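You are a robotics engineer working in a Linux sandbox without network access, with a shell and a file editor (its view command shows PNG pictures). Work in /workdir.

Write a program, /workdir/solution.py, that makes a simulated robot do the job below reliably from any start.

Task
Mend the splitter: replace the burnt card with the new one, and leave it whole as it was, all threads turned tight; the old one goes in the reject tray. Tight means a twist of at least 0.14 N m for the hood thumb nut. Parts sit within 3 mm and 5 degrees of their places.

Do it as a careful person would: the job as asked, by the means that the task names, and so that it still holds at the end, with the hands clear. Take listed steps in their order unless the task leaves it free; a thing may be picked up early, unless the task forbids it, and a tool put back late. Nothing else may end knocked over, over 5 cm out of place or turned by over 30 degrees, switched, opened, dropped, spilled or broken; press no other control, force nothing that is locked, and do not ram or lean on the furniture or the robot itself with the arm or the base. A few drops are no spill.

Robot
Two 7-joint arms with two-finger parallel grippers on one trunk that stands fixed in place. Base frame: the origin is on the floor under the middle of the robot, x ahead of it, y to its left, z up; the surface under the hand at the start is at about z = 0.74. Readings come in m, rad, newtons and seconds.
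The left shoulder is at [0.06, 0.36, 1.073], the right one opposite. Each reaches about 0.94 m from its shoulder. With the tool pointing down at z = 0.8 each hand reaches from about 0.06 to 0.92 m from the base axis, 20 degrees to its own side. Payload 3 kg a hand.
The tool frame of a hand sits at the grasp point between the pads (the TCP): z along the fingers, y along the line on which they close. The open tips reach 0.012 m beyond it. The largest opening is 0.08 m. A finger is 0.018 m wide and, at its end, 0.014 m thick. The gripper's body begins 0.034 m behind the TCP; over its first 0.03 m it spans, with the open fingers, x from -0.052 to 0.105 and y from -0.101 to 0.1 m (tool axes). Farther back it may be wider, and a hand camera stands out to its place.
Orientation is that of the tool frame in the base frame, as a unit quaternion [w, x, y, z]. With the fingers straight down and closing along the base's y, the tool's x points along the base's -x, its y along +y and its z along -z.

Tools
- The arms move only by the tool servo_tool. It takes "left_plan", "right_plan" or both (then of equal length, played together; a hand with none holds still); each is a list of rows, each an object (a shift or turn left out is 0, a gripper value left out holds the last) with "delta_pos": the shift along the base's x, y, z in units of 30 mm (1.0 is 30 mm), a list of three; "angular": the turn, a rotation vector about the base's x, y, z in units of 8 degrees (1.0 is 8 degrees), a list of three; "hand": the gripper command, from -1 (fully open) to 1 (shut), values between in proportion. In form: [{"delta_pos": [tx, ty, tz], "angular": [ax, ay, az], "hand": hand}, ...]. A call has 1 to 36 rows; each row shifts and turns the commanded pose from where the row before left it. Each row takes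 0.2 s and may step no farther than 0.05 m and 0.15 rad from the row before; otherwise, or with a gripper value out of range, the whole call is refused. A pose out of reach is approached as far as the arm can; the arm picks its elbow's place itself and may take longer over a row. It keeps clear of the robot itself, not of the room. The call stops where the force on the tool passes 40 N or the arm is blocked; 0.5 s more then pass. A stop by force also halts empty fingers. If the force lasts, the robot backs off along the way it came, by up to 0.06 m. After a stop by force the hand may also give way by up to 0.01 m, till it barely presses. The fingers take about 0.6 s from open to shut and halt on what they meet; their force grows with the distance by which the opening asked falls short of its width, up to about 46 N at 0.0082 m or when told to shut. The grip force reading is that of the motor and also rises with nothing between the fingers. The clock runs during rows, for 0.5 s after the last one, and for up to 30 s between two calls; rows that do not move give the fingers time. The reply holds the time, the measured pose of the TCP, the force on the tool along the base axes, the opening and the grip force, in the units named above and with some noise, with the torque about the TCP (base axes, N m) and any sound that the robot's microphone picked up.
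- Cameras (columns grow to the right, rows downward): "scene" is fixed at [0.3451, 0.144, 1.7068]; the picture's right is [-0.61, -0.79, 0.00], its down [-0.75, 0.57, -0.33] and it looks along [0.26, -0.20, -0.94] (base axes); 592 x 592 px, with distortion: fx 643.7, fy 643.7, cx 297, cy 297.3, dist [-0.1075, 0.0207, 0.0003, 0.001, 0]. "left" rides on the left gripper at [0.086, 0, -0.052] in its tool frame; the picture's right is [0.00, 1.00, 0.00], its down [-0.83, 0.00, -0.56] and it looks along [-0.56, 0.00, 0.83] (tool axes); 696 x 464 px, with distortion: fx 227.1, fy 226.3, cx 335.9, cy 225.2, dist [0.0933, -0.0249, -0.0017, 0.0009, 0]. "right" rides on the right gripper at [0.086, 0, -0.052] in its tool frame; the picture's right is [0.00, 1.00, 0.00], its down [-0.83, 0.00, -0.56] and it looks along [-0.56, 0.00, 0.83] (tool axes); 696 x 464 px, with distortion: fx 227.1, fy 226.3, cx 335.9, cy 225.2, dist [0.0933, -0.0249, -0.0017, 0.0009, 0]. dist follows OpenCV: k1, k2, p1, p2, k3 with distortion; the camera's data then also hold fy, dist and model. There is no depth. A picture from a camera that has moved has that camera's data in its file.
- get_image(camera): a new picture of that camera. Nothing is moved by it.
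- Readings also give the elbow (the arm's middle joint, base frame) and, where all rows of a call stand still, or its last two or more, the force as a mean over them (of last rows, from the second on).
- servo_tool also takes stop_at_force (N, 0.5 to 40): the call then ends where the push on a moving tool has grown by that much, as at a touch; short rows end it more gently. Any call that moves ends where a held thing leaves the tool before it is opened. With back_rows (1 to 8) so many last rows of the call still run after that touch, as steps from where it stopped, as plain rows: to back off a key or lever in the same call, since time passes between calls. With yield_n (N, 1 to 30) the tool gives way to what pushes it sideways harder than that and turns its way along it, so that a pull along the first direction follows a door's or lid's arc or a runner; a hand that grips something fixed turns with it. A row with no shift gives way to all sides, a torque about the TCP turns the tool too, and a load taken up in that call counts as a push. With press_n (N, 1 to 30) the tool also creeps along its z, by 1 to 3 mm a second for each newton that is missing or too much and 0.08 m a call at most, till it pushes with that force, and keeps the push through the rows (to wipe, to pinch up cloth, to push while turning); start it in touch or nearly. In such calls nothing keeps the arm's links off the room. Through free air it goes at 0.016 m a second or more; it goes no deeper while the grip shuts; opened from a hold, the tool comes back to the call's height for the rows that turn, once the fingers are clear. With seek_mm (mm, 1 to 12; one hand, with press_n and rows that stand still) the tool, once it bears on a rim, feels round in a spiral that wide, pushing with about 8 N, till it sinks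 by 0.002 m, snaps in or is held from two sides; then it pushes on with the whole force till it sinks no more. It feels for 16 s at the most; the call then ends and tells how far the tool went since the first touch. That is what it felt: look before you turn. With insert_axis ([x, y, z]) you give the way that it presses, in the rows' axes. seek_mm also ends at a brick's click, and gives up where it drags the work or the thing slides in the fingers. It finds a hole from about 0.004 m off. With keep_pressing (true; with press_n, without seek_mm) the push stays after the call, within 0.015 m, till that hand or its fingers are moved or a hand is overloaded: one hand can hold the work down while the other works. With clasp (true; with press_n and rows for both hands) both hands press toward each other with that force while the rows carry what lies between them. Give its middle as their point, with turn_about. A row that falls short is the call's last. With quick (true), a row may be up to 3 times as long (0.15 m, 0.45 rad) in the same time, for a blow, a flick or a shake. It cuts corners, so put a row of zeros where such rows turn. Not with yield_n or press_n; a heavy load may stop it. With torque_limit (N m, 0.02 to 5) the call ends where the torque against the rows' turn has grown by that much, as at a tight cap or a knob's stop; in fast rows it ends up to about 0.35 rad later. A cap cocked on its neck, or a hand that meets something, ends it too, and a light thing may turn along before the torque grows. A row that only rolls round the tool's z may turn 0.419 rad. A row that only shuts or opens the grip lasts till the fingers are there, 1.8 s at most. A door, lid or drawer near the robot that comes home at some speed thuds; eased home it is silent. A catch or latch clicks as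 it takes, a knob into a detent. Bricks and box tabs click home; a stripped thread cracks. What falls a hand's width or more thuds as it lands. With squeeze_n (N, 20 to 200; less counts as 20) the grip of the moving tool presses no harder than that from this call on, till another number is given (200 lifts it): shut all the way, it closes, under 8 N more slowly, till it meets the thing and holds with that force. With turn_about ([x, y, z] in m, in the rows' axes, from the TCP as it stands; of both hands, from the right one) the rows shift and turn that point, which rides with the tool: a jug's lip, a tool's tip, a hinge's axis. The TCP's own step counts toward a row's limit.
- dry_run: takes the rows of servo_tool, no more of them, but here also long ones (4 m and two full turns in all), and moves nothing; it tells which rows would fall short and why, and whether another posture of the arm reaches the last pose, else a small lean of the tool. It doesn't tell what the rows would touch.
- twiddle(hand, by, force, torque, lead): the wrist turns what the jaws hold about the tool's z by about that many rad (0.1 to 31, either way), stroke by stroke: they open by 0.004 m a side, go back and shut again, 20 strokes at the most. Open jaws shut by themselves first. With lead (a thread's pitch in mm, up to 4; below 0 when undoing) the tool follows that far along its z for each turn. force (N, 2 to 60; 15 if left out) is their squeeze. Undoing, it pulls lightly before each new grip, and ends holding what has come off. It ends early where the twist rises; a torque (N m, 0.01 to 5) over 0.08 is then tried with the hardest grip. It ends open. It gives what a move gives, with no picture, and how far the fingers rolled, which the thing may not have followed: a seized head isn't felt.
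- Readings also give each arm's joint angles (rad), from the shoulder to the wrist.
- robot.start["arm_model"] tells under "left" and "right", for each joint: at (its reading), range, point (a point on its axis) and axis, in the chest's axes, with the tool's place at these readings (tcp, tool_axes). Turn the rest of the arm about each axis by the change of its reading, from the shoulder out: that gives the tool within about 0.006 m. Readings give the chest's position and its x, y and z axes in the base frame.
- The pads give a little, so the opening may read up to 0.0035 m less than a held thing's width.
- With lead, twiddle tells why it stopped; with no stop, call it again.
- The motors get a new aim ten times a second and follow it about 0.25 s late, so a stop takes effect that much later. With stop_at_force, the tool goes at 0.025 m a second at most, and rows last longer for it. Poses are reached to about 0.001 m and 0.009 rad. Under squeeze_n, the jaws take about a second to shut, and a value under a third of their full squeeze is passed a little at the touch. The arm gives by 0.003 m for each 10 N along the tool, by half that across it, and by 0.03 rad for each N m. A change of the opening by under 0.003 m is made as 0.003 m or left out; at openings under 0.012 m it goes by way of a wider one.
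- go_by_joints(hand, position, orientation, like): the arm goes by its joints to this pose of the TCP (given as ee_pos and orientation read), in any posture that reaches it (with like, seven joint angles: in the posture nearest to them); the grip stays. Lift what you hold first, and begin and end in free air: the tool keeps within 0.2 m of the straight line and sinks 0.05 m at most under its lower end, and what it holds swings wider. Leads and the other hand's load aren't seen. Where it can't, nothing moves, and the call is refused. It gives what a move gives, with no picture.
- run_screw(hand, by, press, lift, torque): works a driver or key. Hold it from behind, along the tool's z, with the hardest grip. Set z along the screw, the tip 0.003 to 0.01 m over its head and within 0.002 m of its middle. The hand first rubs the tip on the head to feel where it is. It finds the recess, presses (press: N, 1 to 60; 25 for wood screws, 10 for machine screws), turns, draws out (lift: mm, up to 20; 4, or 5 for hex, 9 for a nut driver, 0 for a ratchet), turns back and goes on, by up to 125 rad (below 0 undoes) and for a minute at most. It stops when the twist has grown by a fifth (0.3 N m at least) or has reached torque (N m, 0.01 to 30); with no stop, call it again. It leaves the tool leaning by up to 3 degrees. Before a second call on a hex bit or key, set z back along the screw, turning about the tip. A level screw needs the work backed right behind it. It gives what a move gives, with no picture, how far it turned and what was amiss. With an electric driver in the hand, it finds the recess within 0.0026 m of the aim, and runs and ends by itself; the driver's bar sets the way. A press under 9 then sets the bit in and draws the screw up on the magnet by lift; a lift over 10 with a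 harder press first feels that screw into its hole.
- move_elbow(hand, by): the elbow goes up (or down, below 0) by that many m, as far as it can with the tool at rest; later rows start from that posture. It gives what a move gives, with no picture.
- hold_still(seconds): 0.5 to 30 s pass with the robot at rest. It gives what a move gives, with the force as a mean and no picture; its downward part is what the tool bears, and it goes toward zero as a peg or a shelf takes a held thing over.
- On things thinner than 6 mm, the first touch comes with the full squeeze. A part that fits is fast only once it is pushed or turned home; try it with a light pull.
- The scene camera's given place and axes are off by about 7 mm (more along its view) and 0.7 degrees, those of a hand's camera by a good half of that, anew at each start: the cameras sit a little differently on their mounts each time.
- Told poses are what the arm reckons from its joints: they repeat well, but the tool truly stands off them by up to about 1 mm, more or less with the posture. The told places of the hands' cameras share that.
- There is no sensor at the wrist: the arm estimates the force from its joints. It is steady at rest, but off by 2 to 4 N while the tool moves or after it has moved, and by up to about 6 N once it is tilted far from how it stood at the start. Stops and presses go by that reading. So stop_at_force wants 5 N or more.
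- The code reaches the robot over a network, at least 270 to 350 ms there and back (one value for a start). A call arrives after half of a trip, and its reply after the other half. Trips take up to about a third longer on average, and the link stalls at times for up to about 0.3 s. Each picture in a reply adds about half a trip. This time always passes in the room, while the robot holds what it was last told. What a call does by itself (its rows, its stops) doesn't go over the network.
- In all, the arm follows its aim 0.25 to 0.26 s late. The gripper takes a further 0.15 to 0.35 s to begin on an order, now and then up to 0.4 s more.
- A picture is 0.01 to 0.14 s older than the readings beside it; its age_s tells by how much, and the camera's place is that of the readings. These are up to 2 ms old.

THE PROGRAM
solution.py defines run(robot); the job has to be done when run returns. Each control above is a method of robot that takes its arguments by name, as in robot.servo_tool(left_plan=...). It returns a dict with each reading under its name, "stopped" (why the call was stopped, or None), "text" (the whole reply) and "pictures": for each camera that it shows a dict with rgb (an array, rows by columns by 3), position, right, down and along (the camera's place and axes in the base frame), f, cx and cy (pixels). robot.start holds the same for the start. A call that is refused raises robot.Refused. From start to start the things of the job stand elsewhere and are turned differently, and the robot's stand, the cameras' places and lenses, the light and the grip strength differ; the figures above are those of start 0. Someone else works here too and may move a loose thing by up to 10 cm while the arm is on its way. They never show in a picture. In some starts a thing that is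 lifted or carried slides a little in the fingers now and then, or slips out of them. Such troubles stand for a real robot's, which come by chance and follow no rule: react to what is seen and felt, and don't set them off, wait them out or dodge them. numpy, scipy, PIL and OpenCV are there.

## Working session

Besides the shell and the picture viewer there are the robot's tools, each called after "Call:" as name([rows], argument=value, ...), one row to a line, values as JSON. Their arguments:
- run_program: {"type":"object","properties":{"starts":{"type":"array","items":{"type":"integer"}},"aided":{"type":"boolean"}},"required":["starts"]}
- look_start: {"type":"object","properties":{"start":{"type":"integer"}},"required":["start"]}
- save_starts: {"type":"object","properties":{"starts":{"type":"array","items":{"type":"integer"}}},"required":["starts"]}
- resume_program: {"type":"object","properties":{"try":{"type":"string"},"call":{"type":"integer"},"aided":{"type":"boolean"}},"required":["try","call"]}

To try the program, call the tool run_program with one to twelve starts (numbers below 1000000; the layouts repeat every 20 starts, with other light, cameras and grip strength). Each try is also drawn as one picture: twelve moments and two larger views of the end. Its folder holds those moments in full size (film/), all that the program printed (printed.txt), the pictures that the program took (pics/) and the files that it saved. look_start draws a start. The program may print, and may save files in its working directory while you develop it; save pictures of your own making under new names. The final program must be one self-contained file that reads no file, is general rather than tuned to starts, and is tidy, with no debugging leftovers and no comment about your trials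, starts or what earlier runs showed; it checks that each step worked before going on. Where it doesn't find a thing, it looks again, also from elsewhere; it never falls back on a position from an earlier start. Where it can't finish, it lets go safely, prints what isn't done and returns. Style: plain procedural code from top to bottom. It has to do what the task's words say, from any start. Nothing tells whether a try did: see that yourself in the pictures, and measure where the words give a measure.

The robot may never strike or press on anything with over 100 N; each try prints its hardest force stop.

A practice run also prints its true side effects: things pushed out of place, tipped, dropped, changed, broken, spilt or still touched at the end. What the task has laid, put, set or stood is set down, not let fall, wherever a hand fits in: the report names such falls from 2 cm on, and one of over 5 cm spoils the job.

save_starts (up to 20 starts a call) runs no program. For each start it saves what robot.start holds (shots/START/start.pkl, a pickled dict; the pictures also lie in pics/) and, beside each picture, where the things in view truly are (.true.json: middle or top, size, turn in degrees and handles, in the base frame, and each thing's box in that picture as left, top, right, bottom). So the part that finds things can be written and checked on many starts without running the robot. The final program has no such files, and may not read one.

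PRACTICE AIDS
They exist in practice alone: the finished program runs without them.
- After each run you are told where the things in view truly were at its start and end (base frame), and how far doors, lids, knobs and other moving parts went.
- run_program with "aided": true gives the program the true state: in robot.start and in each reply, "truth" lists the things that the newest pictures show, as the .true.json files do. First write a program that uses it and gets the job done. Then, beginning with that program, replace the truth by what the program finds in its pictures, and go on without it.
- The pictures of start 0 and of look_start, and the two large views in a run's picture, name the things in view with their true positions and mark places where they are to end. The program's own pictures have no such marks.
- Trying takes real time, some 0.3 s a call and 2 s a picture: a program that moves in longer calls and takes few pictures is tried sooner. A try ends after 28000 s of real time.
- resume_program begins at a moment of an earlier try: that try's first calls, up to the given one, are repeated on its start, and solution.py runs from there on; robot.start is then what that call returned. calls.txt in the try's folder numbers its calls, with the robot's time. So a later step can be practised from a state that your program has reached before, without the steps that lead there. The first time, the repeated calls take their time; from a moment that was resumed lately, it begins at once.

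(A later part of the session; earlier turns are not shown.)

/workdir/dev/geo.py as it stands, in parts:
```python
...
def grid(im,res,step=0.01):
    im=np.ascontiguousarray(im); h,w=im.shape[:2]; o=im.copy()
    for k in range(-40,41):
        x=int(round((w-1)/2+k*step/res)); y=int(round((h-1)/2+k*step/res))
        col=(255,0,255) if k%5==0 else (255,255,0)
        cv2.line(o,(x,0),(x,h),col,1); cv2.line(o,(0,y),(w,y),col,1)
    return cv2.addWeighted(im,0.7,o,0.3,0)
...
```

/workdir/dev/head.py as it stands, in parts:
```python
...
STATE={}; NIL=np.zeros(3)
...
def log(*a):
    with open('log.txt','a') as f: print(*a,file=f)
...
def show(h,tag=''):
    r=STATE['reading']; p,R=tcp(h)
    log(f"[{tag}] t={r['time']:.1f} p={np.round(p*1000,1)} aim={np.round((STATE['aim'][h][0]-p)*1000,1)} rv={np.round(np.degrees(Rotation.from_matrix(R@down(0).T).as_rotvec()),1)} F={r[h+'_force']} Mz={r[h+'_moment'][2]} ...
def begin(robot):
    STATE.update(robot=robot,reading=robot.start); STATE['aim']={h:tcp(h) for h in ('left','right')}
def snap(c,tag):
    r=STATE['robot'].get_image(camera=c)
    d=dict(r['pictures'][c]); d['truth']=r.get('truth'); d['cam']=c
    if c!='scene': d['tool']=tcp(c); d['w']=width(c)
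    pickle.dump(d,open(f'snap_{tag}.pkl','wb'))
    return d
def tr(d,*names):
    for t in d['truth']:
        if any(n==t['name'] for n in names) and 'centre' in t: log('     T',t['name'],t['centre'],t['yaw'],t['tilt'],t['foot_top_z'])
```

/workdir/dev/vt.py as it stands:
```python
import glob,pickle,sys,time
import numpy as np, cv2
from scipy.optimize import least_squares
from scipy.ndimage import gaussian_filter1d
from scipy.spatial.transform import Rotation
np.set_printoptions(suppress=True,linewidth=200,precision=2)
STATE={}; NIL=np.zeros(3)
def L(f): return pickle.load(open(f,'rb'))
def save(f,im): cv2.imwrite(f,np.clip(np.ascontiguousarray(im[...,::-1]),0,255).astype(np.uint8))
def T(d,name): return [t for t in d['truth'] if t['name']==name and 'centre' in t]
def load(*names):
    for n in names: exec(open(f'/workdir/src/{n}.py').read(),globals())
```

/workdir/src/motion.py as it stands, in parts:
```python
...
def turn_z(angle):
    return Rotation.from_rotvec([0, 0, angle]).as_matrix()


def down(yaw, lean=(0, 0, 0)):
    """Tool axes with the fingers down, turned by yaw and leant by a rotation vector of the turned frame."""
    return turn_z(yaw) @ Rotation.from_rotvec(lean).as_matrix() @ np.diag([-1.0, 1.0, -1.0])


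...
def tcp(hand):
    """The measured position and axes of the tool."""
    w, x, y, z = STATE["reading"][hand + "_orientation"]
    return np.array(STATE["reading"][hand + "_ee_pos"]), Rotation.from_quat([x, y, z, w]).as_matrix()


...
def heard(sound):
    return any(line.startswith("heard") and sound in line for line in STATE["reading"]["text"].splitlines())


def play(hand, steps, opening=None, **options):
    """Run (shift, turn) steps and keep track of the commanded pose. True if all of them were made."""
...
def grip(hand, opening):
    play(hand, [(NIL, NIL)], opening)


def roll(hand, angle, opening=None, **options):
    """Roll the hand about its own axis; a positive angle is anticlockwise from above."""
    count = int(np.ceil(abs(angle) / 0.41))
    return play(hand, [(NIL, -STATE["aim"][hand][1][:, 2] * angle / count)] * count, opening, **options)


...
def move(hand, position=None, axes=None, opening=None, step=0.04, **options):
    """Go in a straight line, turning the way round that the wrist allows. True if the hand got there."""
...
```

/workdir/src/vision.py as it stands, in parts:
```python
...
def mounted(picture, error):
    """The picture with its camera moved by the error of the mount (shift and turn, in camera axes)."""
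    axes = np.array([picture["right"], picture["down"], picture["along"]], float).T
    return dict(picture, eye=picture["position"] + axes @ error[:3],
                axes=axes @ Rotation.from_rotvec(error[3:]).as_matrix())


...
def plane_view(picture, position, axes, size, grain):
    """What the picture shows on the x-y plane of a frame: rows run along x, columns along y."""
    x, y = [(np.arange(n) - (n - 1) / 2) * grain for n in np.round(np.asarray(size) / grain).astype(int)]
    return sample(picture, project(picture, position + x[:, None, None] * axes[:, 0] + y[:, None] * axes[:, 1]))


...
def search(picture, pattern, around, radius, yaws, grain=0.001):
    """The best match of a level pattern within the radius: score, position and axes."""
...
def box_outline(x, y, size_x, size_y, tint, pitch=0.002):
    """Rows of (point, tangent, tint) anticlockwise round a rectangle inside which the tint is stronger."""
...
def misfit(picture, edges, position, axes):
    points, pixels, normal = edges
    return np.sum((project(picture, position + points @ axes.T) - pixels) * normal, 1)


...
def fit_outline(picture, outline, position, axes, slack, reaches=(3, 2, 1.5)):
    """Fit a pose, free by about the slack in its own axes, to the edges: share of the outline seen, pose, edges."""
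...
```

View /workdir/tmp/m.png

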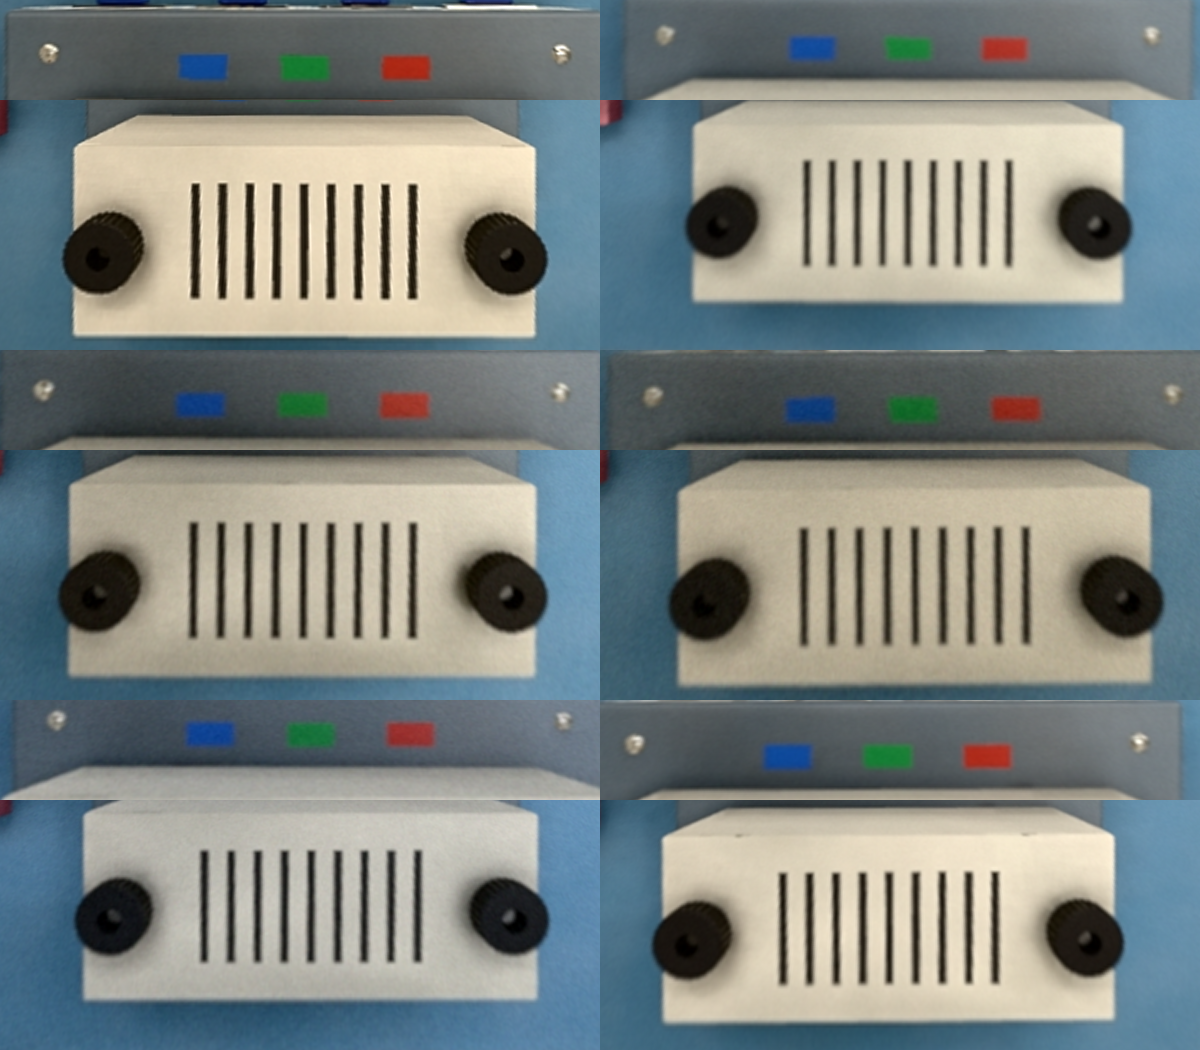

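```bash
cd /workdir; cat > tmp/a.py <<'E'
exec(open('dev/vt.py').read()); load('motion','vision')
DARK=(-1/3,-1/3,-1/3); RED=(1,-.5,-.5); GREEN=(-.5,1,-.5); BLUE=(-.5,-.5,1)
MARKS=np.vstack([box_outline(-0.039,y,0.007,0.014,t) for y,t in ((0.03,RED),(0,GREEN),(-0.03,BLUE))])
VENTS=np.vstack([box_outline(0,0.008*i,0.034,0.0024,DARK,0.004) for i in range(-4,5)])
# ends sampled near the middle
VP=((0.05,0.088),(210,200,180),[(0,0.008*i,0.034,0.0024,(30,25,20)) for i in range(-4,5)])
sets=[(r,sorted(glob.glob(r+'/snap_0[1-5]*.pkl'))) for r in sorted(glob.glob('runs/008_*')+glob.glob('runs/010_*'))]
ALL=[]
for r,fs in sets:
    obs=[]; t0=time.time()
    for f in fs:
        d=L(f); p=mounted(d,np.zeros(6)); H=np.array(T(d,'card hood')[0]['centre'])*[1,1,0]
        s,P,A=max((search(p,VP,H+[0,0,0.847+dz],0.015,[0]) for dz in (-0.008,-0.004,0,0.004,0.008)),key=lambda b:b[0])
        q,P2,A2,e=fit_outline(p,VENTS,P,A,[.003,.003,.004,.015,.015,.02])
        q2,P3,A3,e2=fit_outline(p,MARKS,P2-A2[:,2]*0.052,A2,[.0015,.0015,.001,0,0,.01])
        if q>0.5: obs.append((d,e,1))
        if q2>0.5: obs.append((d,e2,0))
        print('  ',f[-14:],round(s,2),round(q,2),round(q2,2),(P2-H)*1000,(P3-P2)*1000,np.degrees(Rotation.from_matrix(A2).as_rotvec()))
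    ALL.append((r,H,obs)); print(r,time.time()-t0)
pickle.dump(ALL,open('tmp/obs.pkl','wb'))
E
python tmp/a.py
```

```text
   nap_01_cal.pkl 0.94 1.0 1.0 [  3.87   1.18 849.38] [  1.1    0.05 -52.01] [ 0.23  0.45 -0.13]
   nap_02_cal.pkl 0.92 1.0 1.0 [  0.88   3.1  849.39] [  0.84   0.09 -51.92] [ 0.2   0.26 -0.04]
   nap_03_cal.pkl 0.91 1.0 0.11 [  1.94  -4.34 849.28] [  0.71  -0.22 -52.08] [-0.24 -0.03 -0.16]
   nap_04_cal.pkl 0.94 1.0 0.11 [ -2.44  -3.39 849.6 ] [  0.36  -0.56 -51.78] [-0.11 -0.4  -0.05]
   05_overnut.pkl 0.7 0.99 0.14 [  1.87  -4.65 849.08] [  0.38   0.19 -52.17] [-0.24 -0.15 -0.09]
runs/008_start0 0.4468960762023926
   nap_01_cal.pkl 0.87 1.0 1.0 [ -0.43   2.53 839.35] [  0.7   -0.02 -52.14] [ 0.01  0.67 -0.09]
   nap_02_cal.pkl 0.9 1.0 1.0 [ -1.4    1.78 839.04] [  0.74  -0.15 -51.93] [ 0.05  0.16 -0.08]
   nap_03_cal.pkl 0.9 1.0 0.39 [  1.2    0.82 838.65] [ -0.07  -0.29 -52.23] [ 0.17  0.09 -0.13]
   nap_04_cal.pkl 0.88 1.0 0.0 [  0.55  -0.4  839.05] [  0.35   0.07 -52.  ] [ 0.08 -0.39 -0.1 ]
   05_overnut.pkl 0.58 1.0 0.14 [  0.99  -1.05 837.21] [ -0.49   1.08 -52.35] [-0.28  0.07 -0.15]
runs/008_start1 0.2563803195953369
   nap_01_cal.pkl 0.95 1.0 1.0 [  0.09   0.95 850.69] [  1.02  -0.33 -52.  ] [-0.34  0.32 -0.24]
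   nap_02_cal.pkl 0.8 1.0 1.0 [  0.56   0.86 850.72] [  1.28  -0.15 -52.12] [-0.14 -0.22 -0.23]
   nap_03_cal.pkl 0.86 1.0 0.11 [  0.83   1.33 850.51] [ -0.25  -0.25 -52.02] [-0.28  0.46 -0.33]
   nap_04_cal.pkl 0.85 1.0 0.0 [  0.99   1.22 850.5 ] [ -0.14   0.31 -52.  ] [ 0.34  0.15 -0.25]
   05_overnut.pkl 0.61 0.99 0.12 [  0.44  -0.3  849.92] [ -0.7    0.35 -52.22] [-0.5   0.41 -0.31]
runs/008_start12 0.26242995262145996
   nap_01_cal.pkl 0.88 1.0 1.0 [  1.     4.39 852.33] [  1.31  -0.3  -52.08] [-0.31 -0.29  0.25]
   nap_02_cal.pkl 0.87 1.0 1.0 [ -3.74   3.22 852.45] [  1.42   0.1  -51.97] [ 0.15 -0.37  0.29]
   nap_03_cal.pkl 0.88 1.0 0.45 [  5.18  -1.47 851.73] [ -0.31  -0.45 -52.02] [-0.48  0.48  0.18]
   nap_04_cal.pkl 0.91 1.0 0.0 [  1.26  -5.53 852.13] [ -0.26   0.38 -52.  ] [0.41 0.28 0.3 ]
   05_overnut.pkl 0.59 0.89 0.11 [  5.97 -11.14 851.11] [ -0.15  -0.52 -52.02] [-0.58  0.4   0.27]
runs/008_start13 0.25961995124816895
   nap_01_cal.pkl 0.92 1.0 1.0 [ -5.48   3.37 847.01] [  0.82  -0.29 -52.17] [-0.33  0.78 -0.14]
   nap_02_cal.pkl 0.85 1.0 1.0 [ -6.08  -2.12 846.28] [  0.9   -0.25 -51.9 ] [-0.1   0.12 -0.11]
   nap_03_cal.pkl 0.93 1.0 0.45 [  2.77   5.61 846.41] [ -0.22  -0.45 -52.05] [-0.17  0.35 -0.12]
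   nap_04_cal.pkl 0.89 1.0 0.0 [  5.21  -0.75 846.66] [ -0.06   0.13 -52.  ] [ 0.14  0.06 -0.12]
   05_overnut.pkl 0.62 1.0 0.14 [  2.4    3.93 845.72] [ -0.63   0.6  -52.21] [-0.24  0.4  -0.2 ]
runs/008_start17 0.2539219856262207
   nap_01_cal.pkl 0.95 1.0 1.0 [  1.33  -3.2  846.25] [  0.68  -0.41 -51.78] [-0.43  0.24  0.15]
   nap_02_cal.pkl 0.92 1.0 1.0 [  4.06  -0.47 846.15] [  1.1   -0.42 -51.83] [-0.33 -0.21  0.12]
   nap_03_cal.pkl 0.89 1.0 0.11 [ -2.88  -0.84 846.08] [ -1.2    0.07 -51.89] [0.08 0.49 0.08]
   nap_04_cal.pkl 0.92 1.0 0.0 [ -1.54   3.56 846.09] [  0.18   0.44 -52.  ] [ 0.49 -0.2   0.18]
   05_overnut.pkl 0.62 0.89 0.11 [ -2.65 -10.29 844.89] [ -2.91  -0.28 -51.62] [-0.3   0.42  0.05]
runs/008_start4 0.2591667175292969
   nap_01_cal.pkl 0.94 1.0 1.0 [  3.87   1.18 849.38] [  1.1    0.05 -52.01] [ 0.23  0.45 -0.13]
   nap_02_cal.pkl 0.92 1.0 1.0 [  0.96   3.12 849.34] [  0.8    0.05 -51.93] [ 0.23  0.31 -0.03]
   nap_03_cal.pkl 0.9 1.0 0.11 [  1.97  -4.31 849.28] [  0.73  -0.12 -52.08] [-0.13  0.01 -0.15]
   nap_04_cal.pkl 0.93 1.0 0.07 [ -2.44  -3.3  849.58] [  0.37  -0.97 -51.72] [-0.15 -0.41  0.  ]
   05_overnut.pkl 0.69 0.99 0.14 [  1.88  -4.78 848.99] [  0.31   0.37 -52.21] [-0.19 -0.12 -0.07]
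runs/010_start0 0.2790219783782959
   nap_01_cal.pkl 0.95 1.0 1.0 [  0.09   0.95 850.69] [  1.02  -0.33 -52.  ] [-0.34  0.32 -0.24]
   nap_02_cal.pkl 0.81 1.0 1.0 [  0.46   0.91 850.7 ] [  1.25  -0.16 -51.96] [-0.09 -0.32 -0.28]
   nap_03_cal.pkl 0.85 1.0 0.11 [  0.79   1.26 850.45] [  0.05  -0.23 -52.06] [-0.25  0.47 -0.35]
   nap_04_cal.pkl 0.85 1.0 0.0 [  0.86   1.24 850.52] [ -0.12   0.24 -52.  ] [ 0.27  0.14 -0.27]
   05_overnut.pkl 0.58 0.89 0.09 [  0.42  -7.74 850.27] [ -1.82  -0.38 -51.79] [-0.43  0.36 -0.34]
runs/010_start12 0.27207446098327637
```

```bash
cd /workdir; cat > tmp/b.py <<'E'
exec(open('dev/vt.py').read()); load('motion','vision')
ALL=pickle.load(open('tmp/obs.pkl','rb'))
for r,H,obs in ALL:
  V=[(d,e) for d,e,k in obs if k==1][:4]; M=[(d,e) for d,e,k in obs if k==0]
  for zfix in (True,):
    def res(x):
        P=H+[x[6],x[7],0.847+(0 if zfix else x[10])]; A=turn_z(x[8])
        return np.concatenate([(misfit(mounted(d,x[:6]),e,P,A)+x[9])/0.3 for d,e in V]+[x[:3]/0.005,x[3:6]/0.01,[x[10]/0.02]])
    s=least_squares(res,np.zeros(11),x_scale=[.001]*3+[.003]*3+[.001,.001,.003,.1,.001]); x=s.x
    print(r,'mount',x[:3]*1000,np.degrees(x[3:6]),'H',x[6:8]*1000,round(np.degrees(x[8]),2),'bias',round(x[9],2),'rms',round(np.sqrt(np.mean(s.fun**2))*0.3,3))
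    out=[]
    for d,e in V:
        p=mounted(d,x[:6]); y=least_squares(lambda y:misfit(p,e,H+[y[0],y[1],.847+y[2]],turn_z(y[3]))+y[4],np.zeros(5),x_scale=[.001]*4+[.1]).x
        out.append([*y[:3]*1000,np.degrees(y[3])])
    print('    ',*np.array(out))
    out=[]
    for d,e in M:
        p=mounted(d,x[:6]); y=least_squares(lambda y:misfit(p,e,H+[y[0],y[1],.795+y[2]],turn_z(y[3]))+y[4],np.zeros(5),x_scale=[.001]*4+[.1]).x
        y2=least_squares(lambda y:misfit(p,e,H+[y[0],y[1],.795],turn_z(y[2]))+y[3],np.zeros(4),x_scale=[.001]*3+[.1]).x
        print('       marks',y[:3]*1000,round(np.degrees(y[3]),2),round(y[4],2),'| zfix',(y2[:2]-x[6:8])*1000,round(np.degrees(y2[2]),2))
E
python tmp/b.py
```

```text
runs/008_start0 mount [-2.25 -4.12  0.01] [ 0.06  0.24 -0.47] H [ 0.24 -0.68] 0.37 bias -0.03 rms 0.134
     [ 0.33 -0.67 -0.06  0.35] [ 0.09 -0.75  0.06  0.38] [ 0.28 -0.68  0.05  0.38] [ 0.33 -0.61  0.15  0.42]
       marks [ 1.35 -0.7   0.28] 0.29 -0.07 | zfix [ 1.15 -0.01] 0.29
       marks [ 0.98 -0.74  0.37] 0.49 -0.05 | zfix [0.77 0.1 ] 0.49
runs/008_start1 mount [-0.29  3.86 -6.6 ] [-0.28 -0.47  0.07] H [-0.17  1.03] -0.35 bias 0.2 rms 0.15
     [-0.23  1.03  0.2  -0.34] [-0.24  0.92  0.2  -0.36] [-0.23  0.89 -0.24 -0.37] [-0.18  1.   -0.11 -0.34]
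       marks [0.72 0.71 0.29] -0.53 0.01 | zfix [ 0.92 -0.32] -0.53
       marks [0.94 0.82 0.09] -0.42 -0.03 | zfix [ 1.12 -0.18] -0.42
runs/008_start12 mount [-1.07 -1.92  3.51] [-0.07  0.45  0.19] H [0.71 1.08] -0.2 bias 0.22 rms 0.148
     [ 0.63  1.07 -0.22 -0.17] [ 0.84  1.09  0.03 -0.22] [ 0.73  1.07 -0.03 -0.23] [ 0.53  0.99 -0.29 -0.18]
       marks [ 1.7   1.16 -0.07] -0.11 -0.02 | zfix [0.99 0.08] -0.11
       marks [ 1.88  1.27 -0.02] -0.24 -0.04 | zfix [1.17 0.18] -0.24
runs/008_start13 mount [-3.65 -3.2   3.78] [ 0.21 -0.61  0.87] H [ 0.16 -0.36] -0.69 bias 0.21 rms 0.174
     [ 0.07 -0.36  0.17 -0.74] [ 0.14 -0.48  0.22 -0.7 ] [ 0.04 -0.5  -0.22 -0.76] [ 0.13 -0.48 -0.32 -0.6 ]
       marks [ 1.19 -0.69 -0.04] -0.72 -0.08 | zfix [ 1.02 -0.33] -0.72
       marks [ 1.46 -0.56  0.03] -0.77 -0.03 | zfix [ 1.3  -0.18] -0.77
runs/008_start17 mount [-4.39  5.72  2.27] [ 0.46  0.54 -0.06] H [-0.48  0.31] 0.18 bias 0.22 rms 0.229
     [-0.57  0.28  0.88  0.19] [-0.48  0.46 -0.32  0.14] [-0.4   0.32 -0.07  0.22] [-0.48  0.42  0.49  0.17]
       marks [-0.17  0.36  1.59] 0.21 -0.04 | zfix [0.4  0.09] 0.21
       marks [-0.22 -0.    0.32] 0.19 -0.04 | zfix [ 0.26 -0.2 ] 0.19
runs/008_start4 mount [ 2.46 -1.71 -0.96] [-0.52  0.43  0.3 ] H [0.55 0.5 ] 0.08 bias 0.2 rms 0.147
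     [ 0.59  0.5  -0.39  0.12] [0.49 0.42 0.15 0.02] [0.55 0.48 0.05 0.06] [ 0.53  0.47 -0.27  0.13]
       marks [ 1.74  0.57 -0.32] 0.1 -0.06 | zfix [1.15 0.07] 0.1
       marks [1.61 0.69 0.36] 0.11 -0.02 | zfix [1.1  0.33] 0.11
runs/010_start0 mount [-2.35 -4.24  0.02] [ 0.    0.29 -0.5 ] H [ 0.27 -0.66] 0.43 bias -0.03 rms 0.139
     [ 0.36 -0.65 -0.07  0.4 ] [ 0.09 -0.76  0.12  0.42] [ 0.35 -0.71 -0.01  0.44] [ 0.35 -0.56  0.18  0.5 ]
       marks [ 1.44 -0.65  0.22] 0.34 -0.07 | zfix [1.19 0.01] 0.34
       marks [ 0.99 -0.74  0.47] 0.51 -0.06 | zfix [0.75 0.12] 0.51
runs/010_start12 mount [-1.02 -1.91  3.44] [-0.05  0.42  0.24] H [0.63 1.09] -0.29 bias 0.22 rms 0.141
     [ 0.56  1.09 -0.18 -0.23] [ 0.69  1.05  0.1  -0.33] [ 0.67  1.03 -0.1  -0.32] [ 0.49  1.04 -0.22 -0.29]
       marks [ 1.62  1.18 -0.01] -0.18 -0.02 | zfix [0.99 0.09] -0.18
       marks [1.7  1.21 0.21] -0.24 -0.02 | zfix [1.09 0.2 ] -0.24
```

```bash
cd /workdir; cat > tmp/b.py <<'E'
exec(open('dev/vt.py').read()); load('motion','vision')
ALL=pickle.load(open('tmp/obs.pkl','rb'))
for r,H,obs in ALL[:6]:
  V=[(d,e) for d,e,k in obs if k==1][:4]; M=[(d,e) for d,e,k in obs if k==0]
  print(r,[ (d['f'],d['cx'],d['cy']) for d,e in V][0],[d['age_s'] for d,e in V])
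  for mode in ('tilt','intr'):
    sig=np.array([.005]*3+[.01]*3+[1,1,1,.5]+([.005,.005] if mode!='none' else [1e-7]*2)+([.02,4,4,.02] if mode=='intr' else [1e-7]*4))
    def cam(d,x):
        p=mounted(d,x[:6]); p['f']=d['f']*(1+x[12]); p['fy']=d['fy']*(1+x[12]); p['cx']=d['cx']+x[13]; p['cy']=d['cy']+x[14]; p['dist']=d['dist']+[x[15],0,0,0,0]; return p
    def res(u):
        x=u*sig
        P=H+[x[6],x[7],0.847]; A=turn_z(x[8])@Rotation.from_rotvec([x[10],x[11],0]).as_matrix()
        return np.concatenate([(misfit(cam(d,x),e,P,A)+x[9])/0.3 for d,e in V]+[u])
    s=least_squares(res,np.zeros(16)); x=s.x*sig
    P=H+[x[6],x[7],0.847]; A=turn_z(x[8])@Rotation.from_rotvec([x[10],x[11],0]).as_matrix()
    print('  ',mode,'mount',x[:3]*1000,np.degrees(x[3:6]),'H',x[6:8]*1000,round(np.degrees(x[8]),2),'tilt',np.degrees(x[10:12]),'intr',x[12:]*[100,1,1,100],'rms',round(np.sqrt(np.mean(s.fun[:-16]**2))*0.3,3))
    o=[]
    for d,e in M:
        p=cam(d,x); y=least_squares(lambda y:misfit(p,e,P+A@[y[0],y[1],-.052+y[2]],A@turn_z(y[3]))+y[4],np.zeros(5),x_scale=[.001]*4+[.1]).x
        o.append([*y[:3]*1000,np.degrees(y[3])])
    print('        marks',*np.array(o))
E
python tmp/b.py
```

```text
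runs/008_start0 (227.1, 335.9, 225.2) [0.025, 0.032, 0.03, 0.015]
   tilt mount [-2.29 -4.11  0.02] [ 0.07  0.25 -0.47] H [ 0.24 -0.69] 0.38 tilt [0.01 0.1 ] intr [ 0.  0.  0. -0.] rms 0.133
        marks [ 1.21 -0.03  0.21 -0.08] [ 0.83 -0.06  0.29  0.13]
   intr mount [-2.45 -4.29 -0.06] [ 0.27  0.12 -0.5 ] H [ 0.23 -0.69] 0.42 tilt [0.01 0.07] intr [ 0.21 -0.79 -1.16 -2.19] rms 0.127
        marks [ 0.62 -0.06  1.15 -0.16] [ 0.77 -0.26  0.7   0.01]
runs/008_start1 (227.1, 335.9, 225.2) [0.028, 0.022, 0.05, 0.043]
   tilt mount [-0.44  3.91 -6.58] [-0.26 -0.41  0.07] H [-0.17  1.03] -0.32 tilt [0.14 0.06] intr [0. 0. 0. 0.] rms 0.146
        marks [ 0.93 -0.4   0.25 -0.17] [ 1.15 -0.25 -0.1  -0.06]
   intr mount [-0.55  3.88 -7.37] [-0.18 -0.47  0.06] H [-0.18  1.03] -0.3 tilt [0.13 0.04] intr [ 0.62 -0.43 -0.38 -0.58] rms 0.144
        marks [ 0.8  -0.4   0.45 -0.21] [ 1.16 -0.3   0.02 -0.14]
runs/008_start12 (227.1, 335.9, 225.2) [0.106, 0.079, 0.091, 0.092]
   tilt mount [-1.08 -1.91  3.51] [-0.07  0.45  0.19] H [0.71 1.08] -0.2 tilt [0.01 0.02] intr [ 0.  0.  0. -0.] rms 0.148
        marks [ 1.01  0.08 -0.08  0.08] [ 1.18  0.19 -0.04 -0.04]
   intr mount [-1.19 -2.11  4.22] [0.31 0.39 0.16] H [0.71 1.07] -0.16 tilt [-0.06  0.05] intr [-0.67 -0.43 -1.86  3.31] rms 0.139
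        marks [ 1.35  0.11 -0.55  0.03] [ 1.19  0.19  0.2  -0.06]
runs/008_start13 (227.1, 335.9, 225.2) [0.05, 0.05, 0.041, 0.027]
   tilt mount [-3.79 -3.15  3.81] [ 0.23 -0.55  0.87] H [ 0.16 -0.36] -0.66 tilt [0.14 0.03] intr [0. 0. 0. 0.] rms 0.169
        marks [ 1.05 -0.4  -0.06 -0.01] [ 1.31 -0.21 -0.14 -0.06]
   intr mount [-3.62 -3.14  2.99] [ 0.26 -0.21  0.88] H [ 0.17 -0.36] -0.69 tilt [0.13 0.05] intr [ 0.59  1.65 -0.14  1.13] rms 0.165
        marks [ 1.35 -0.26 -0.49  0.19] [ 1.36 -0.17 -0.24 -0.05]
runs/008_start17 (227.1, 335.9, 225.2) [0.134, 0.115, 0.124, 0.116]
   tilt mount [-4.35  5.7   2.26] [ 0.46  0.53 -0.07] H [-0.47  0.32] 0.16 tilt [-0.1   0.28] intr [ 0.  0.  0. -0.] rms 0.225
        marks [0.55 0.12 1.4  0.04] [ 0.51 -0.28  0.22  0.02]
   intr mount [-4.52  6.02  0.76] [-0.35 -0.11 -0.05] H [-0.48  0.32] 0.14 tilt [-0.02  0.21] intr [ 1.12 -2.87  3.81 -4.21] rms 0.213
        marks [ 0.13 -0.16  1.91 -0.26] [ 0.55 -0.2  -0.18 -0.03]
runs/008_start4 (227.1, 335.9, 225.2) [0.036, 0.036, 0.023, 0.024]
   tilt mount [ 2.39 -1.69 -0.95] [-0.51  0.46  0.3 ] H [0.55 0.49] 0.09 tilt [0.06 0.02] intr [0. 0. 0. 0.] rms 0.146
        marks [ 1.2   0.04 -0.33  0.02] [1.07 0.17 0.28 0.03]
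   intr mount [ 2.17 -2.16  0.21] [0.19 0.24 0.27] H [0.53 0.48] 0.13 tilt [-0.02  0.02] intr [-0.79 -1.24 -3.61  1.98] rms 0.128
        marks [ 1.03  0.03  0.06 -0.12] [ 1.01 -0.08  1.08 -0.11]
```

```bash
cd /workdir; grep -n "twiddle" runs/010_start0/calls.txt; cat > dev/e11.py <<'E'
def run(robot):
    begin(robot); h='left'
    tr(snap(h,'a'),'hood thumb nut'); show(h,'start')
    N=np.array([0.6148,0.1259,0.8606])
    move(h,N+[0,0,0.004],down(0.6),0.03); move(h,N); grip(h,0); show(h,'grip')
    for i in range(6):
        roll(h,0.1); play(h,[(NIL,NIL)]*2); show(h,'undo')
    tr(snap(h,'b'),'hood thumb nut')
    for i in range(36):
        roll(h,-0.07); play(h,[(NIL,NIL)]*2); show(h,'do')
        if i%4==3: tr(snap(h,'c'),'hood thumb nut')
        if heard('crack'): break
E
cat dev/head.py src/motion.py dev/e11.py > solution.py
```

```text
219:219 443.8 s twiddle
258:258 565.2 s twiddle
```

Call:
resume_program(try="010_start0", call=219, aided=true)

```text
start 0: the program ran to its end; ended at 558 s after 98 calls; force stops 0; side effects: vs nut0 is still touched; picture: runs/013_start0/film.png
truly, at the start (base frame, m): card hood middle [0.615, 0.07, 0.821], turned -90.0 degrees; card middle [0.58, -0.093, 0.777], turned -90.0 degrees; hood thumb nut middle [0.615, 0.126, 0.852], turned -90.0 degrees; hood thumb nut middle [0.615, 0.014, 0.852], turned -90.0 degrees; reject tray top [0.655, -0.185, 0.755], turned -90.0 degrees; splitter chassis middle [0.613, 0.07, 0.802], turned -90.0 degrees; reject tray middle [0.655, -0.185, 0.762], turned -90.0 degrees; repair board middle [0.625, 0.07, 0.751], turned -90.0 degrees
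truly, at the end (base frame, m): card hood middle [0.615, 0.07, 0.821], turned -90.0 degrees; hood thumb nut middle [0.615, 0.126, 0.852], turned -4.0 degrees; burnt card middle [0.653, -0.189, 0.757], turned 5.0 degrees; reject tray top [0.655, -0.185, 0.755], turned -90.0 degrees; splitter chassis middle [0.613, 0.07, 0.802], turned -90.0 degrees; repair board middle [0.625, 0.07, 0.751], turned -90.0 degrees; splitter leaflet middle [0.864, 0.023, 0.873], turned -86.0 degrees; reject tray middle [0.655, -0.185, 0.762], turned -90.0 degrees
```

```bash
cd /workdir; grep -v "0.555, 0.31" runs/013*/log.txt | sed -e 's/aim=\[[^]]*\]//' | cut -c1-150
```

```text
     T hood thumb nut [0.615, 0.126, 0.852] 21.0 0 [0.847, 0.858]
[start] t=443.8 p=[614.7 125.8 860.8]  rv=[   0.1   -0.  -138.1] F=[-0.2, -0.2, 0.1] Mz=-0.08 w=0.0306 ['fingers rolled: 6.213', 'strokes: 5', 'stoppe
[grip] t=452.2 p=[614.7 126.2 861.1]  rv=[ 0.1  0.1 34.6] F=[-1.5, 0.3, 1.6] Mz=-0.01 w=0.0186 
[undo] t=454.5 p=[614.7 126.2 861.1]  rv=[ 0.1  0.  40. ] F=[-0.4, -0.2, 0.3] Mz=-0.04 w=0.0186 
[undo] t=456.9 p=[614.7 126.2 861.1]  rv=[ 0.   0.  45.8] F=[-0.8, -0.1, 0.8] Mz=0.01 w=0.0186 
[undo] t=459.3 p=[614.7 126.2 861.1]  rv=[ 0.   0.  51.5] F=[-1.8, 0.9, 1.1] Mz=-0.05 w=0.0186 
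[undo] t=461.7 p=[614.7 126.2 861.1]  rv=[ 0.   0.  57.2] F=[-1.4, 0.2, -0.1] Mz=0.02 w=0.0186 
[undo] t=464.1 p=[614.7 126.2 861.1]  rv=[ 0.1 -0.1 62.8] F=[-1.2, 0.8, 2.1] Mz=-0.04 w=0.0186 
[undo] t=466.4 p=[614.8 126.2 861.1]  rv=[ 0.1  0.1 68.8] F=[-1.3, 0.1, 0.8] Mz=-0.08 w=0.0186 
     T hood thumb nut [0.615, 0.126, 0.852] 55.0 0 [0.847, 0.858]
[do] t=469.5 p=[614.8 126.2 861.1]  rv=[ 0.  0. 65.] F=[-0.3, -0.2, 0.7] Mz=-0.11 w=0.0186 
[do] t=471.9 p=[614.8 126.1 861.1]  rv=[ 0.2  0.1 60.9] F=[-1.2, 0.4, 1.3] Mz=-0.04 w=0.0186 
[do] t=474.3 p=[614.8 126.2 861.1]  rv=[ 0.2  0.1 57. ] F=[-2.0, 0.3, 0.7] Mz=0.04 w=0.0186 
[do] t=476.7 p=[614.8 126.2 861.1]  rv=[ 0.2  0.1 52.9] F=[-0.5, 1.1, 1.0] Mz=0.0 w=0.0186 
     T hood thumb nut [0.615, 0.126, 0.852] 39.0 0 [0.847, 0.858]
[do] t=479.6 p=[614.7 126.2 861.1]  rv=[ 0.2  0.1 49. ] F=[-1.1, -0.1, 0.0] Mz=0.0 w=0.0186 
[do] t=482.0 p=[614.7 126.2 861.1]  rv=[ 0.1  0.  44.9] F=[-1.1, -0.2, 0.5] Mz=0.07 w=0.0186 
[do] t=484.5 p=[614.7 126.2 861.1]  rv=[ 0.2  0.1 40.6] F=[-1.6, 0.2, 1.1] Mz=-0.02 w=0.0186 
[do] t=486.9 p=[614.7 126.2 861.1]  rv=[ 0.1  0.  36.8] F=[-0.7, -0.1, 0.7] Mz=0.01 w=0.0186 
     T hood thumb nut [0.615, 0.126, 0.852] 23.0 0 [0.847, 0.858]
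[do] t=489.9 p=[614.7 126.2 861.1]  rv=[ 0.  -0.1 32.9] F=[-2.0, -0.2, 1.3] Mz=0.03 w=0.0186 
[do] t=492.3 p=[614.7 126.2 861.1]  rv=[ 0.1  0.  29. ] F=[0.7, 0.4, 0.3] Mz=0.09 w=0.0186 
[do] t=494.6 p=[614.7 126.2 861.1]  rv=[-0.1  0.  24.7] F=[0.7, 0.5, 0.3] Mz=0.09 w=0.0186 
[do] t=497.0 p=[614.8 126.2 861.1]  rv=[-0.1  0.  21. ] F=[-0.5, 0.0, 0.0] Mz=0.01 w=0.0186 
     T hood thumb nut [0.615, 0.126, 0.852] 9.0 0 [0.847, 0.858]
[do] t=500.0 p=[614.8 126.2 861.1]  rv=[ 0.1  0.  17. ] F=[0.0, -0.7, 0.5] Mz=-0.01 w=0.0189 
[do] t=502.4 p=[614.9 126.2 861.1]  rv=[ 0.  -0.1 13. ] F=[-0.3, 1.2, 0.6] Mz=0.03 w=0.0189 
[do] t=504.8 p=[615.1 126.3 861.1]  rv=[-0.1 -0.1  8.9] F=[0.3, -0.3, 1.1] Mz=0.03 w=0.0189 
[do] t=507.2 p=[615.1 126.2 861. ]  rv=[0.  0.  4.8] F=[-1.3, -1.3, 0.2] Mz=-0.05 w=0.0189 
     T hood thumb nut [0.615, 0.126, 0.852] 0.0 0 [0.847, 0.858]
[do] t=510.1 p=[615.3 126.2 861. ]  rv=[0.  0.  0.7] F=[-0.6, 0.1, 0.1] Mz=-0.02 w=0.0189 
[do] t=512.5 p=[615.3 126.2 861. ]  rv=[ 0.   0.  -3.4] F=[-0.9, -0.2, 0.4] Mz=0.03 w=0.0189 
[do] t=514.9 p=[615.3 126.2 861. ]  rv=[ 0.   0.  -7.3] F=[-1.5, 0.5, 1.8] Mz=-0.03 w=0.0189 
[do] t=517.3 p=[615.4 126.1 861. ]  rv=[  0.   -0.1 -11.3] F=[0.8, -0.7, 0.2] Mz=0.0 w=0.0189 
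     T hood thumb nut [0.615, 0.126, 0.852] 0.0 0 [0.847, 0.858]
[do] t=520.2 p=[614.9 126.2 861. ]  rv=[  0.   -0.1 -15.2] F=[-2.2, 0.3, 1.0] Mz=-0.03 w=0.0186 
[do] t=522.6 p=[615.  126.1 861. ]  rv=[  0.   -0.1 -19.1] F=[-0.4, 0.6, -0.1] Mz=-0.08 w=0.0186 
[do] t=525.0 p=[615.  126.1 861. ]  rv=[  0.   -0.1 -23.1] F=[-0.6, 0.6, -0.6] Mz=-0.02 w=0.0184 
[do] t=527.3 p=[615.1 126.1 861. ]  rv=[  0.   -0.1 -27.1] F=[-2.3, 0.4, 0.4] Mz=0.01 w=0.0186 
     T hood thumb nut [0.615, 0.126, 0.852] -1.0 0 [0.847, 0.858]
[do] t=530.3 p=[615.1 126.1 861. ]  rv=[  0.1  -0.1 -31.2] F=[-3.0, -0.3, 0.1] Mz=-0.09 w=0.0186 
[do] t=532.7 p=[615.1 126.  860.9]  rv=[  0.   -0.1 -35.2] F=[0.1, -0.2, -0.5] Mz=0.15 w=0.0189 
[do] t=535.1 p=[615.  126.  860.9]  rv=[  0.    0.  -39.2] F=[-1.6, 1.1, 1.6] Mz=0.2 w=0.0189 
[do] t=537.4 p=[615.  126.1 860.9]  rv=[  0.    0.  -43.2] F=[-1.9, 1.2, 1.0] Mz=0.16 w=0.0189 
     T hood thumb nut [0.615, 0.126, 0.852] -2.0 0 [0.847, 0.858]
[do] t=540.5 p=[615.  126.  860.9]  rv=[  0.    0.  -47.2] F=[-1.0, -0.4, 0.1] Mz=0.03 w=0.0189 
[do] t=543.0 p=[615.  126.1 860.9]  rv=[ -0.1   0.  -51.3] F=[-0.8, -0.2, -0.7] Mz=0.04 w=0.0189 
[do] t=545.3 p=[615.  125.9 860.9]  rv=[  0.   -0.1 -55.5] F=[0.8, -0.1, 0.0] Mz=0.04 w=0.0189 
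[do] t=547.7 p=[615.  126.  860.9]  rv=[ -0.1  -0.1 -59.3] F=[-0.5, -0.1, -0.4] Mz=-0.03 w=0.0189 
     T hood thumb nut [0.615, 0.126, 0.852] -3.0 0 [0.847, 0.858]
[do] t=550.6 p=[614.9 126.  860.9]  rv=[ -0.1  -0.1 -63.3] F=[-2.6, 1.3, 1.9] Mz=-0.04 w=0.0186 
[do] t=553.0 p=[615.  125.9 860.9]  rv=[  0.   -0.1 -67.2] F=[1.1, -0.4, 1.5] Mz=0.04 w=0.0186 
[do] t=555.3 p=[614.9 126.1 860.9]  rv=[  0.   -0.1 -71.3] F=[-0.2, -0.1, 0.2] Mz=-0.04 w=0.0184 
[do] t=557.7 p=[614.9 126.  860.9]  rv=[ -0.1  -0.1 -75.2] F=[-1.3, -0.1, 0.6] Mz=-0.03 w=0.0186 
     T hood thumb nut [0.615, 0.126, 0.852] -4.0 0 [0.847, 0.858]
```

```bash
cd /workdir; cat > dev/e12.py <<'E'
def ny(h):
    d=snap(h,'a'); return [t['yaw'] for t in d['truth'] if t['name']=='hood thumb nut' and abs(t['centre'][1]-0.126)<0.01]
def run(robot):
    begin(robot); h='left'
    N=np.array([0.6148,0.1259,0.8606])
    move(h,N+[0,0,0.004],down(0.0),0.03); move(h,N); grip(h,0); show(h,'grip')
    for lim in (0.1,0.15,0.2,0.25,0.3,0.4,0.6):
        grip(h,0.03); move(h,N,down(0.0)); grip(h,0)
        roll(h,0.8); a=ny(h)
        ax=STATE['aim'][h][1][:,2]
        play(h,[(NIL,ax*0.04)]*34,torque_limit=lim); show(h,f'lim {lim}'); log('    from',a,'to',ny(h))
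    for tq in (0.14,0.2,0.3,0.45):
        grip(h,0.03); move(h,N,down(0.0)); grip(h,0); roll(h,1.2); grip(h,0.03); a=ny(h)
        r=STATE['reading']=robot.twiddle(hand=h,by=6,force=20,torque=tq,lead=1.0); STATE['aim'][h]=tcp(h); show(h,f'tw {tq}'); log('    from',a,'to',ny(h),r['stopped'])
E
cat dev/head.py src/motion.py dev/e12.py > solution.py
```

```text
(no output)
```

Call:
resume_program(try="010_start0", call=219, aided=true)

```text
start 0: the program ran to its end; ended at 682 s after 84 calls; force stops 0; side effects: none; picture: runs/014_start0/film.png
truly, at the start (base frame, m): card hood middle [0.615, 0.07, 0.821], turned -90.0 degrees; card middle [0.58, -0.093, 0.777], turned -90.0 degrees; hood thumb nut middle [0.615, 0.126, 0.852], turned -90.0 degrees; hood thumb nut middle [0.615, 0.014, 0.852], turned -90.0 degrees; reject tray top [0.655, -0.185, 0.755], turned -90.0 degrees; splitter chassis middle [0.613, 0.07, 0.802], turned -90.0 degrees; reject tray middle [0.655, -0.185, 0.762], turned -90.0 degrees; repair board middle [0.625, 0.07, 0.751], turned -90.0 degrees
truly, at the end (base frame, m): card hood middle [0.615, 0.07, 0.821], turned -90.0 degrees; hood thumb nut middle [0.614, 0.126, 0.852], turned 17.0 degrees; burnt card middle [0.653, -0.189, 0.757], turned 5.0 degrees; reject tray top [0.655, -0.185, 0.755], turned -90.0 degrees; splitter chassis middle [0.612, 0.07, 0.802], turned -90.0 degrees; repair board middle [0.625, 0.07, 0.751], turned -90.0 degrees; splitter leaflet middle [0.864, 0.023, 0.873], turned -86.0 degrees; reject tray middle [0.655, -0.185, 0.762], turned -90.0 degrees
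```

```bash
cd /workdir; cat runs/014*/log.txt | sed -e 's/aim=\[[^]]*\]//' | cut -c1-250
```

```text
[grip] t=450.8 p=[614.7 126.  860.3]  rv=[0.  0.2 0. ] F=[1.8, -0.8, 1.2] Mz=0.02 w=0.0186 
[lim 0.1] t=461.8 p=[614.8 126.  860.3]  rv=[0.  0.1 6.1] F=[-0.5, -0.6, -0.7] Mz=-0.14 w=0.0186 ['stopped in row 18 (left hand): the torque grew by the amount asked; the commanded pose is ']
    from [66.0] to [27.0]
[lim 0.15] t=475.1 p=[614.8 126.  860.4]  rv=[ 0.   0.1 -7.1] F=[-1.8, -0.1, 0.6] Mz=-0.11 w=0.0184 ['stopped in row 24 (left hand): the torque grew by the amount asked; the commanded pose is ']
    from [73.0] to [20.0]
[lim 0.2] t=487.7 p=[614.9 126.  860.4]  rv=[0.  0.  8.5] F=[-2.3, 0.8, 0.8] Mz=0.12 w=0.0186 ['stopped in row 17 (left hand): the torque grew by the amount asked; the commanded pose is ']
    from [66.0] to [29.0]
[lim 0.25] t=502.4 p=[615.  125.9 860.6]  rv=[  0.2   0.  -15.9] F=[0.2, 1.5, -0.3] Mz=-0.19 w=0.0186 ['stopped in row 28 (left hand): the torque grew by the amount asked; the commanded pose is ']
    from [74.0] to [14.0]
[lim 0.3] t=514.8 p=[614.8 126.  860.5]  rv=[-0.2  0.1 10.2] F=[-1.4, 1.0, 0.0] Mz=-0.1 w=0.0186 ['stopped in row 18 (left hand): the torque grew by the amount asked; the commanded pose is ']
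    from [60.0] to [24.0]
[lim 0.4] t=530.9 p=[614.8 125.9 860.4]  rv=[  0.   -0.1 -24.2] F=[-0.5, -0.2, 0.7] Mz=-0.13 w=0.0186 ['stopped in row 32 (left hand): the torque grew by the amount asked; the commanded pose is ']
    from [70.0] to [8.0]
[lim 0.6] t=547.3 p=[615.2 125.7 860.5]  rv=[  0.   -0.1 -30.9] F=[0.2, 0.1, 0.7] Mz=0.22 w=0.0189 
    from [54.0] to [3.0]
[tw 0.14] t=574.4 p=[614.5 125.7 861.2]  rv=[-0.1  0.2 57.2] F=[-1.1, 0.1, 0.9] Mz=0.07 w=0.0311 ['fingers rolled: 1.012', 'strokes: 2', 'stopped: the twist at the wrist rose to the torque asked for']
    from [72.0] to [27.0] the twist at the wrist rose to the torque asked for
[tw 0.2] t=617.8 p=[614.6 126.4 861.8]  rv=[   0.3    0.1 -115.9] F=[-0.4, 0.1, 0.6] Mz=0.04 w=0.0304 ['fingers rolled: 6.004', 'strokes: 5']
    from [95.0] to [17.0] None
[tw 0.3] t=650.8 p=[614.3 125.7 861.8]  rv=[ -0.1  -0.1 -94.8] F=[-0.6, -0.1, 0.2] Mz=-0.04 w=0.0301 ['fingers rolled: 6.004', 'strokes: 3']
    from [86.0] to [17.0] None
[tw 0.45] t=681.0 p=[614.2 126.6 861.2]  rv=[ -0.3   0.1 -95.5] F=[-0.7, 0.2, 0.0] Mz=-0.11 w=0.0301 ['fingers rolled: 6.004', 'strokes: 3']
    from [86.0] to [17.0] None
```

```bash
cd /workdir; cat > tmp/a.py <<'E'
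exec(open('dev/vt.py').read()); load('motion','vision')
from geo import grid
ML=np.r_[np.array([-2.3,-4.15,0])/1000,np.radians([0.05,0.26,-0.48])]
R='runs/010_start0/'
F=np.array([[0,0,-1],[1,0,0],[0,-1,0]]).T*1.0   # rows run down, columns along x
def v(f,m,c,ax,size=(0.07,0.07),g=0.00016):
    p=mounted(L(R+f),m); return grid(np.clip(plane_view(p,np.array(c),ax,size,g),0,255).astype(np.uint8),g)
ims=[v('snap_31_side.pkl',ML,[0.615,0.0705,0.885],F),v('snap_15_cards.pkl',ML,[0.615,0.0705,0.82],F),v('snap_15_cards.pkl',ML,[0.615,0.1005,0.82],F),
 v('snap_15_cards.pkl',ML,[0.58,-0.0895,0.777],F),v('snap_26_newside.pkl',ML*0,[0.58,-0.091,0.777],F),v('snap_27_newover.pkl',ML*0,[0.58,-0.09,0.762],np.eye(3))]
save('tmp/m.png',np.vstack([np.hstack(ims[:3]),np.hstack(ims[3:])]))
E
PYTHONPATH=dev python tmp/a.py; R=runs/010_start0; python dev/mont.py $R/snap_26_newside.pkl $R/snap_27_newover.pkl $R/snap_23_tray.pkl $R/snap_25_intray.pkl -c 2 -o tmp/m2.png
```

```text
Traceback (most recent call last):
  File "/workdir/tmp/a.py", line 1, in <module>
    exec(open('dev/vt.py').read()); load('motion','vision')
    ~~~~^^^^^^^^^^^^^^^^^^^^^^^^^^
  File "<string>", line 2, in <module>
ModuleNotFoundError: No module named 'cv2'
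```

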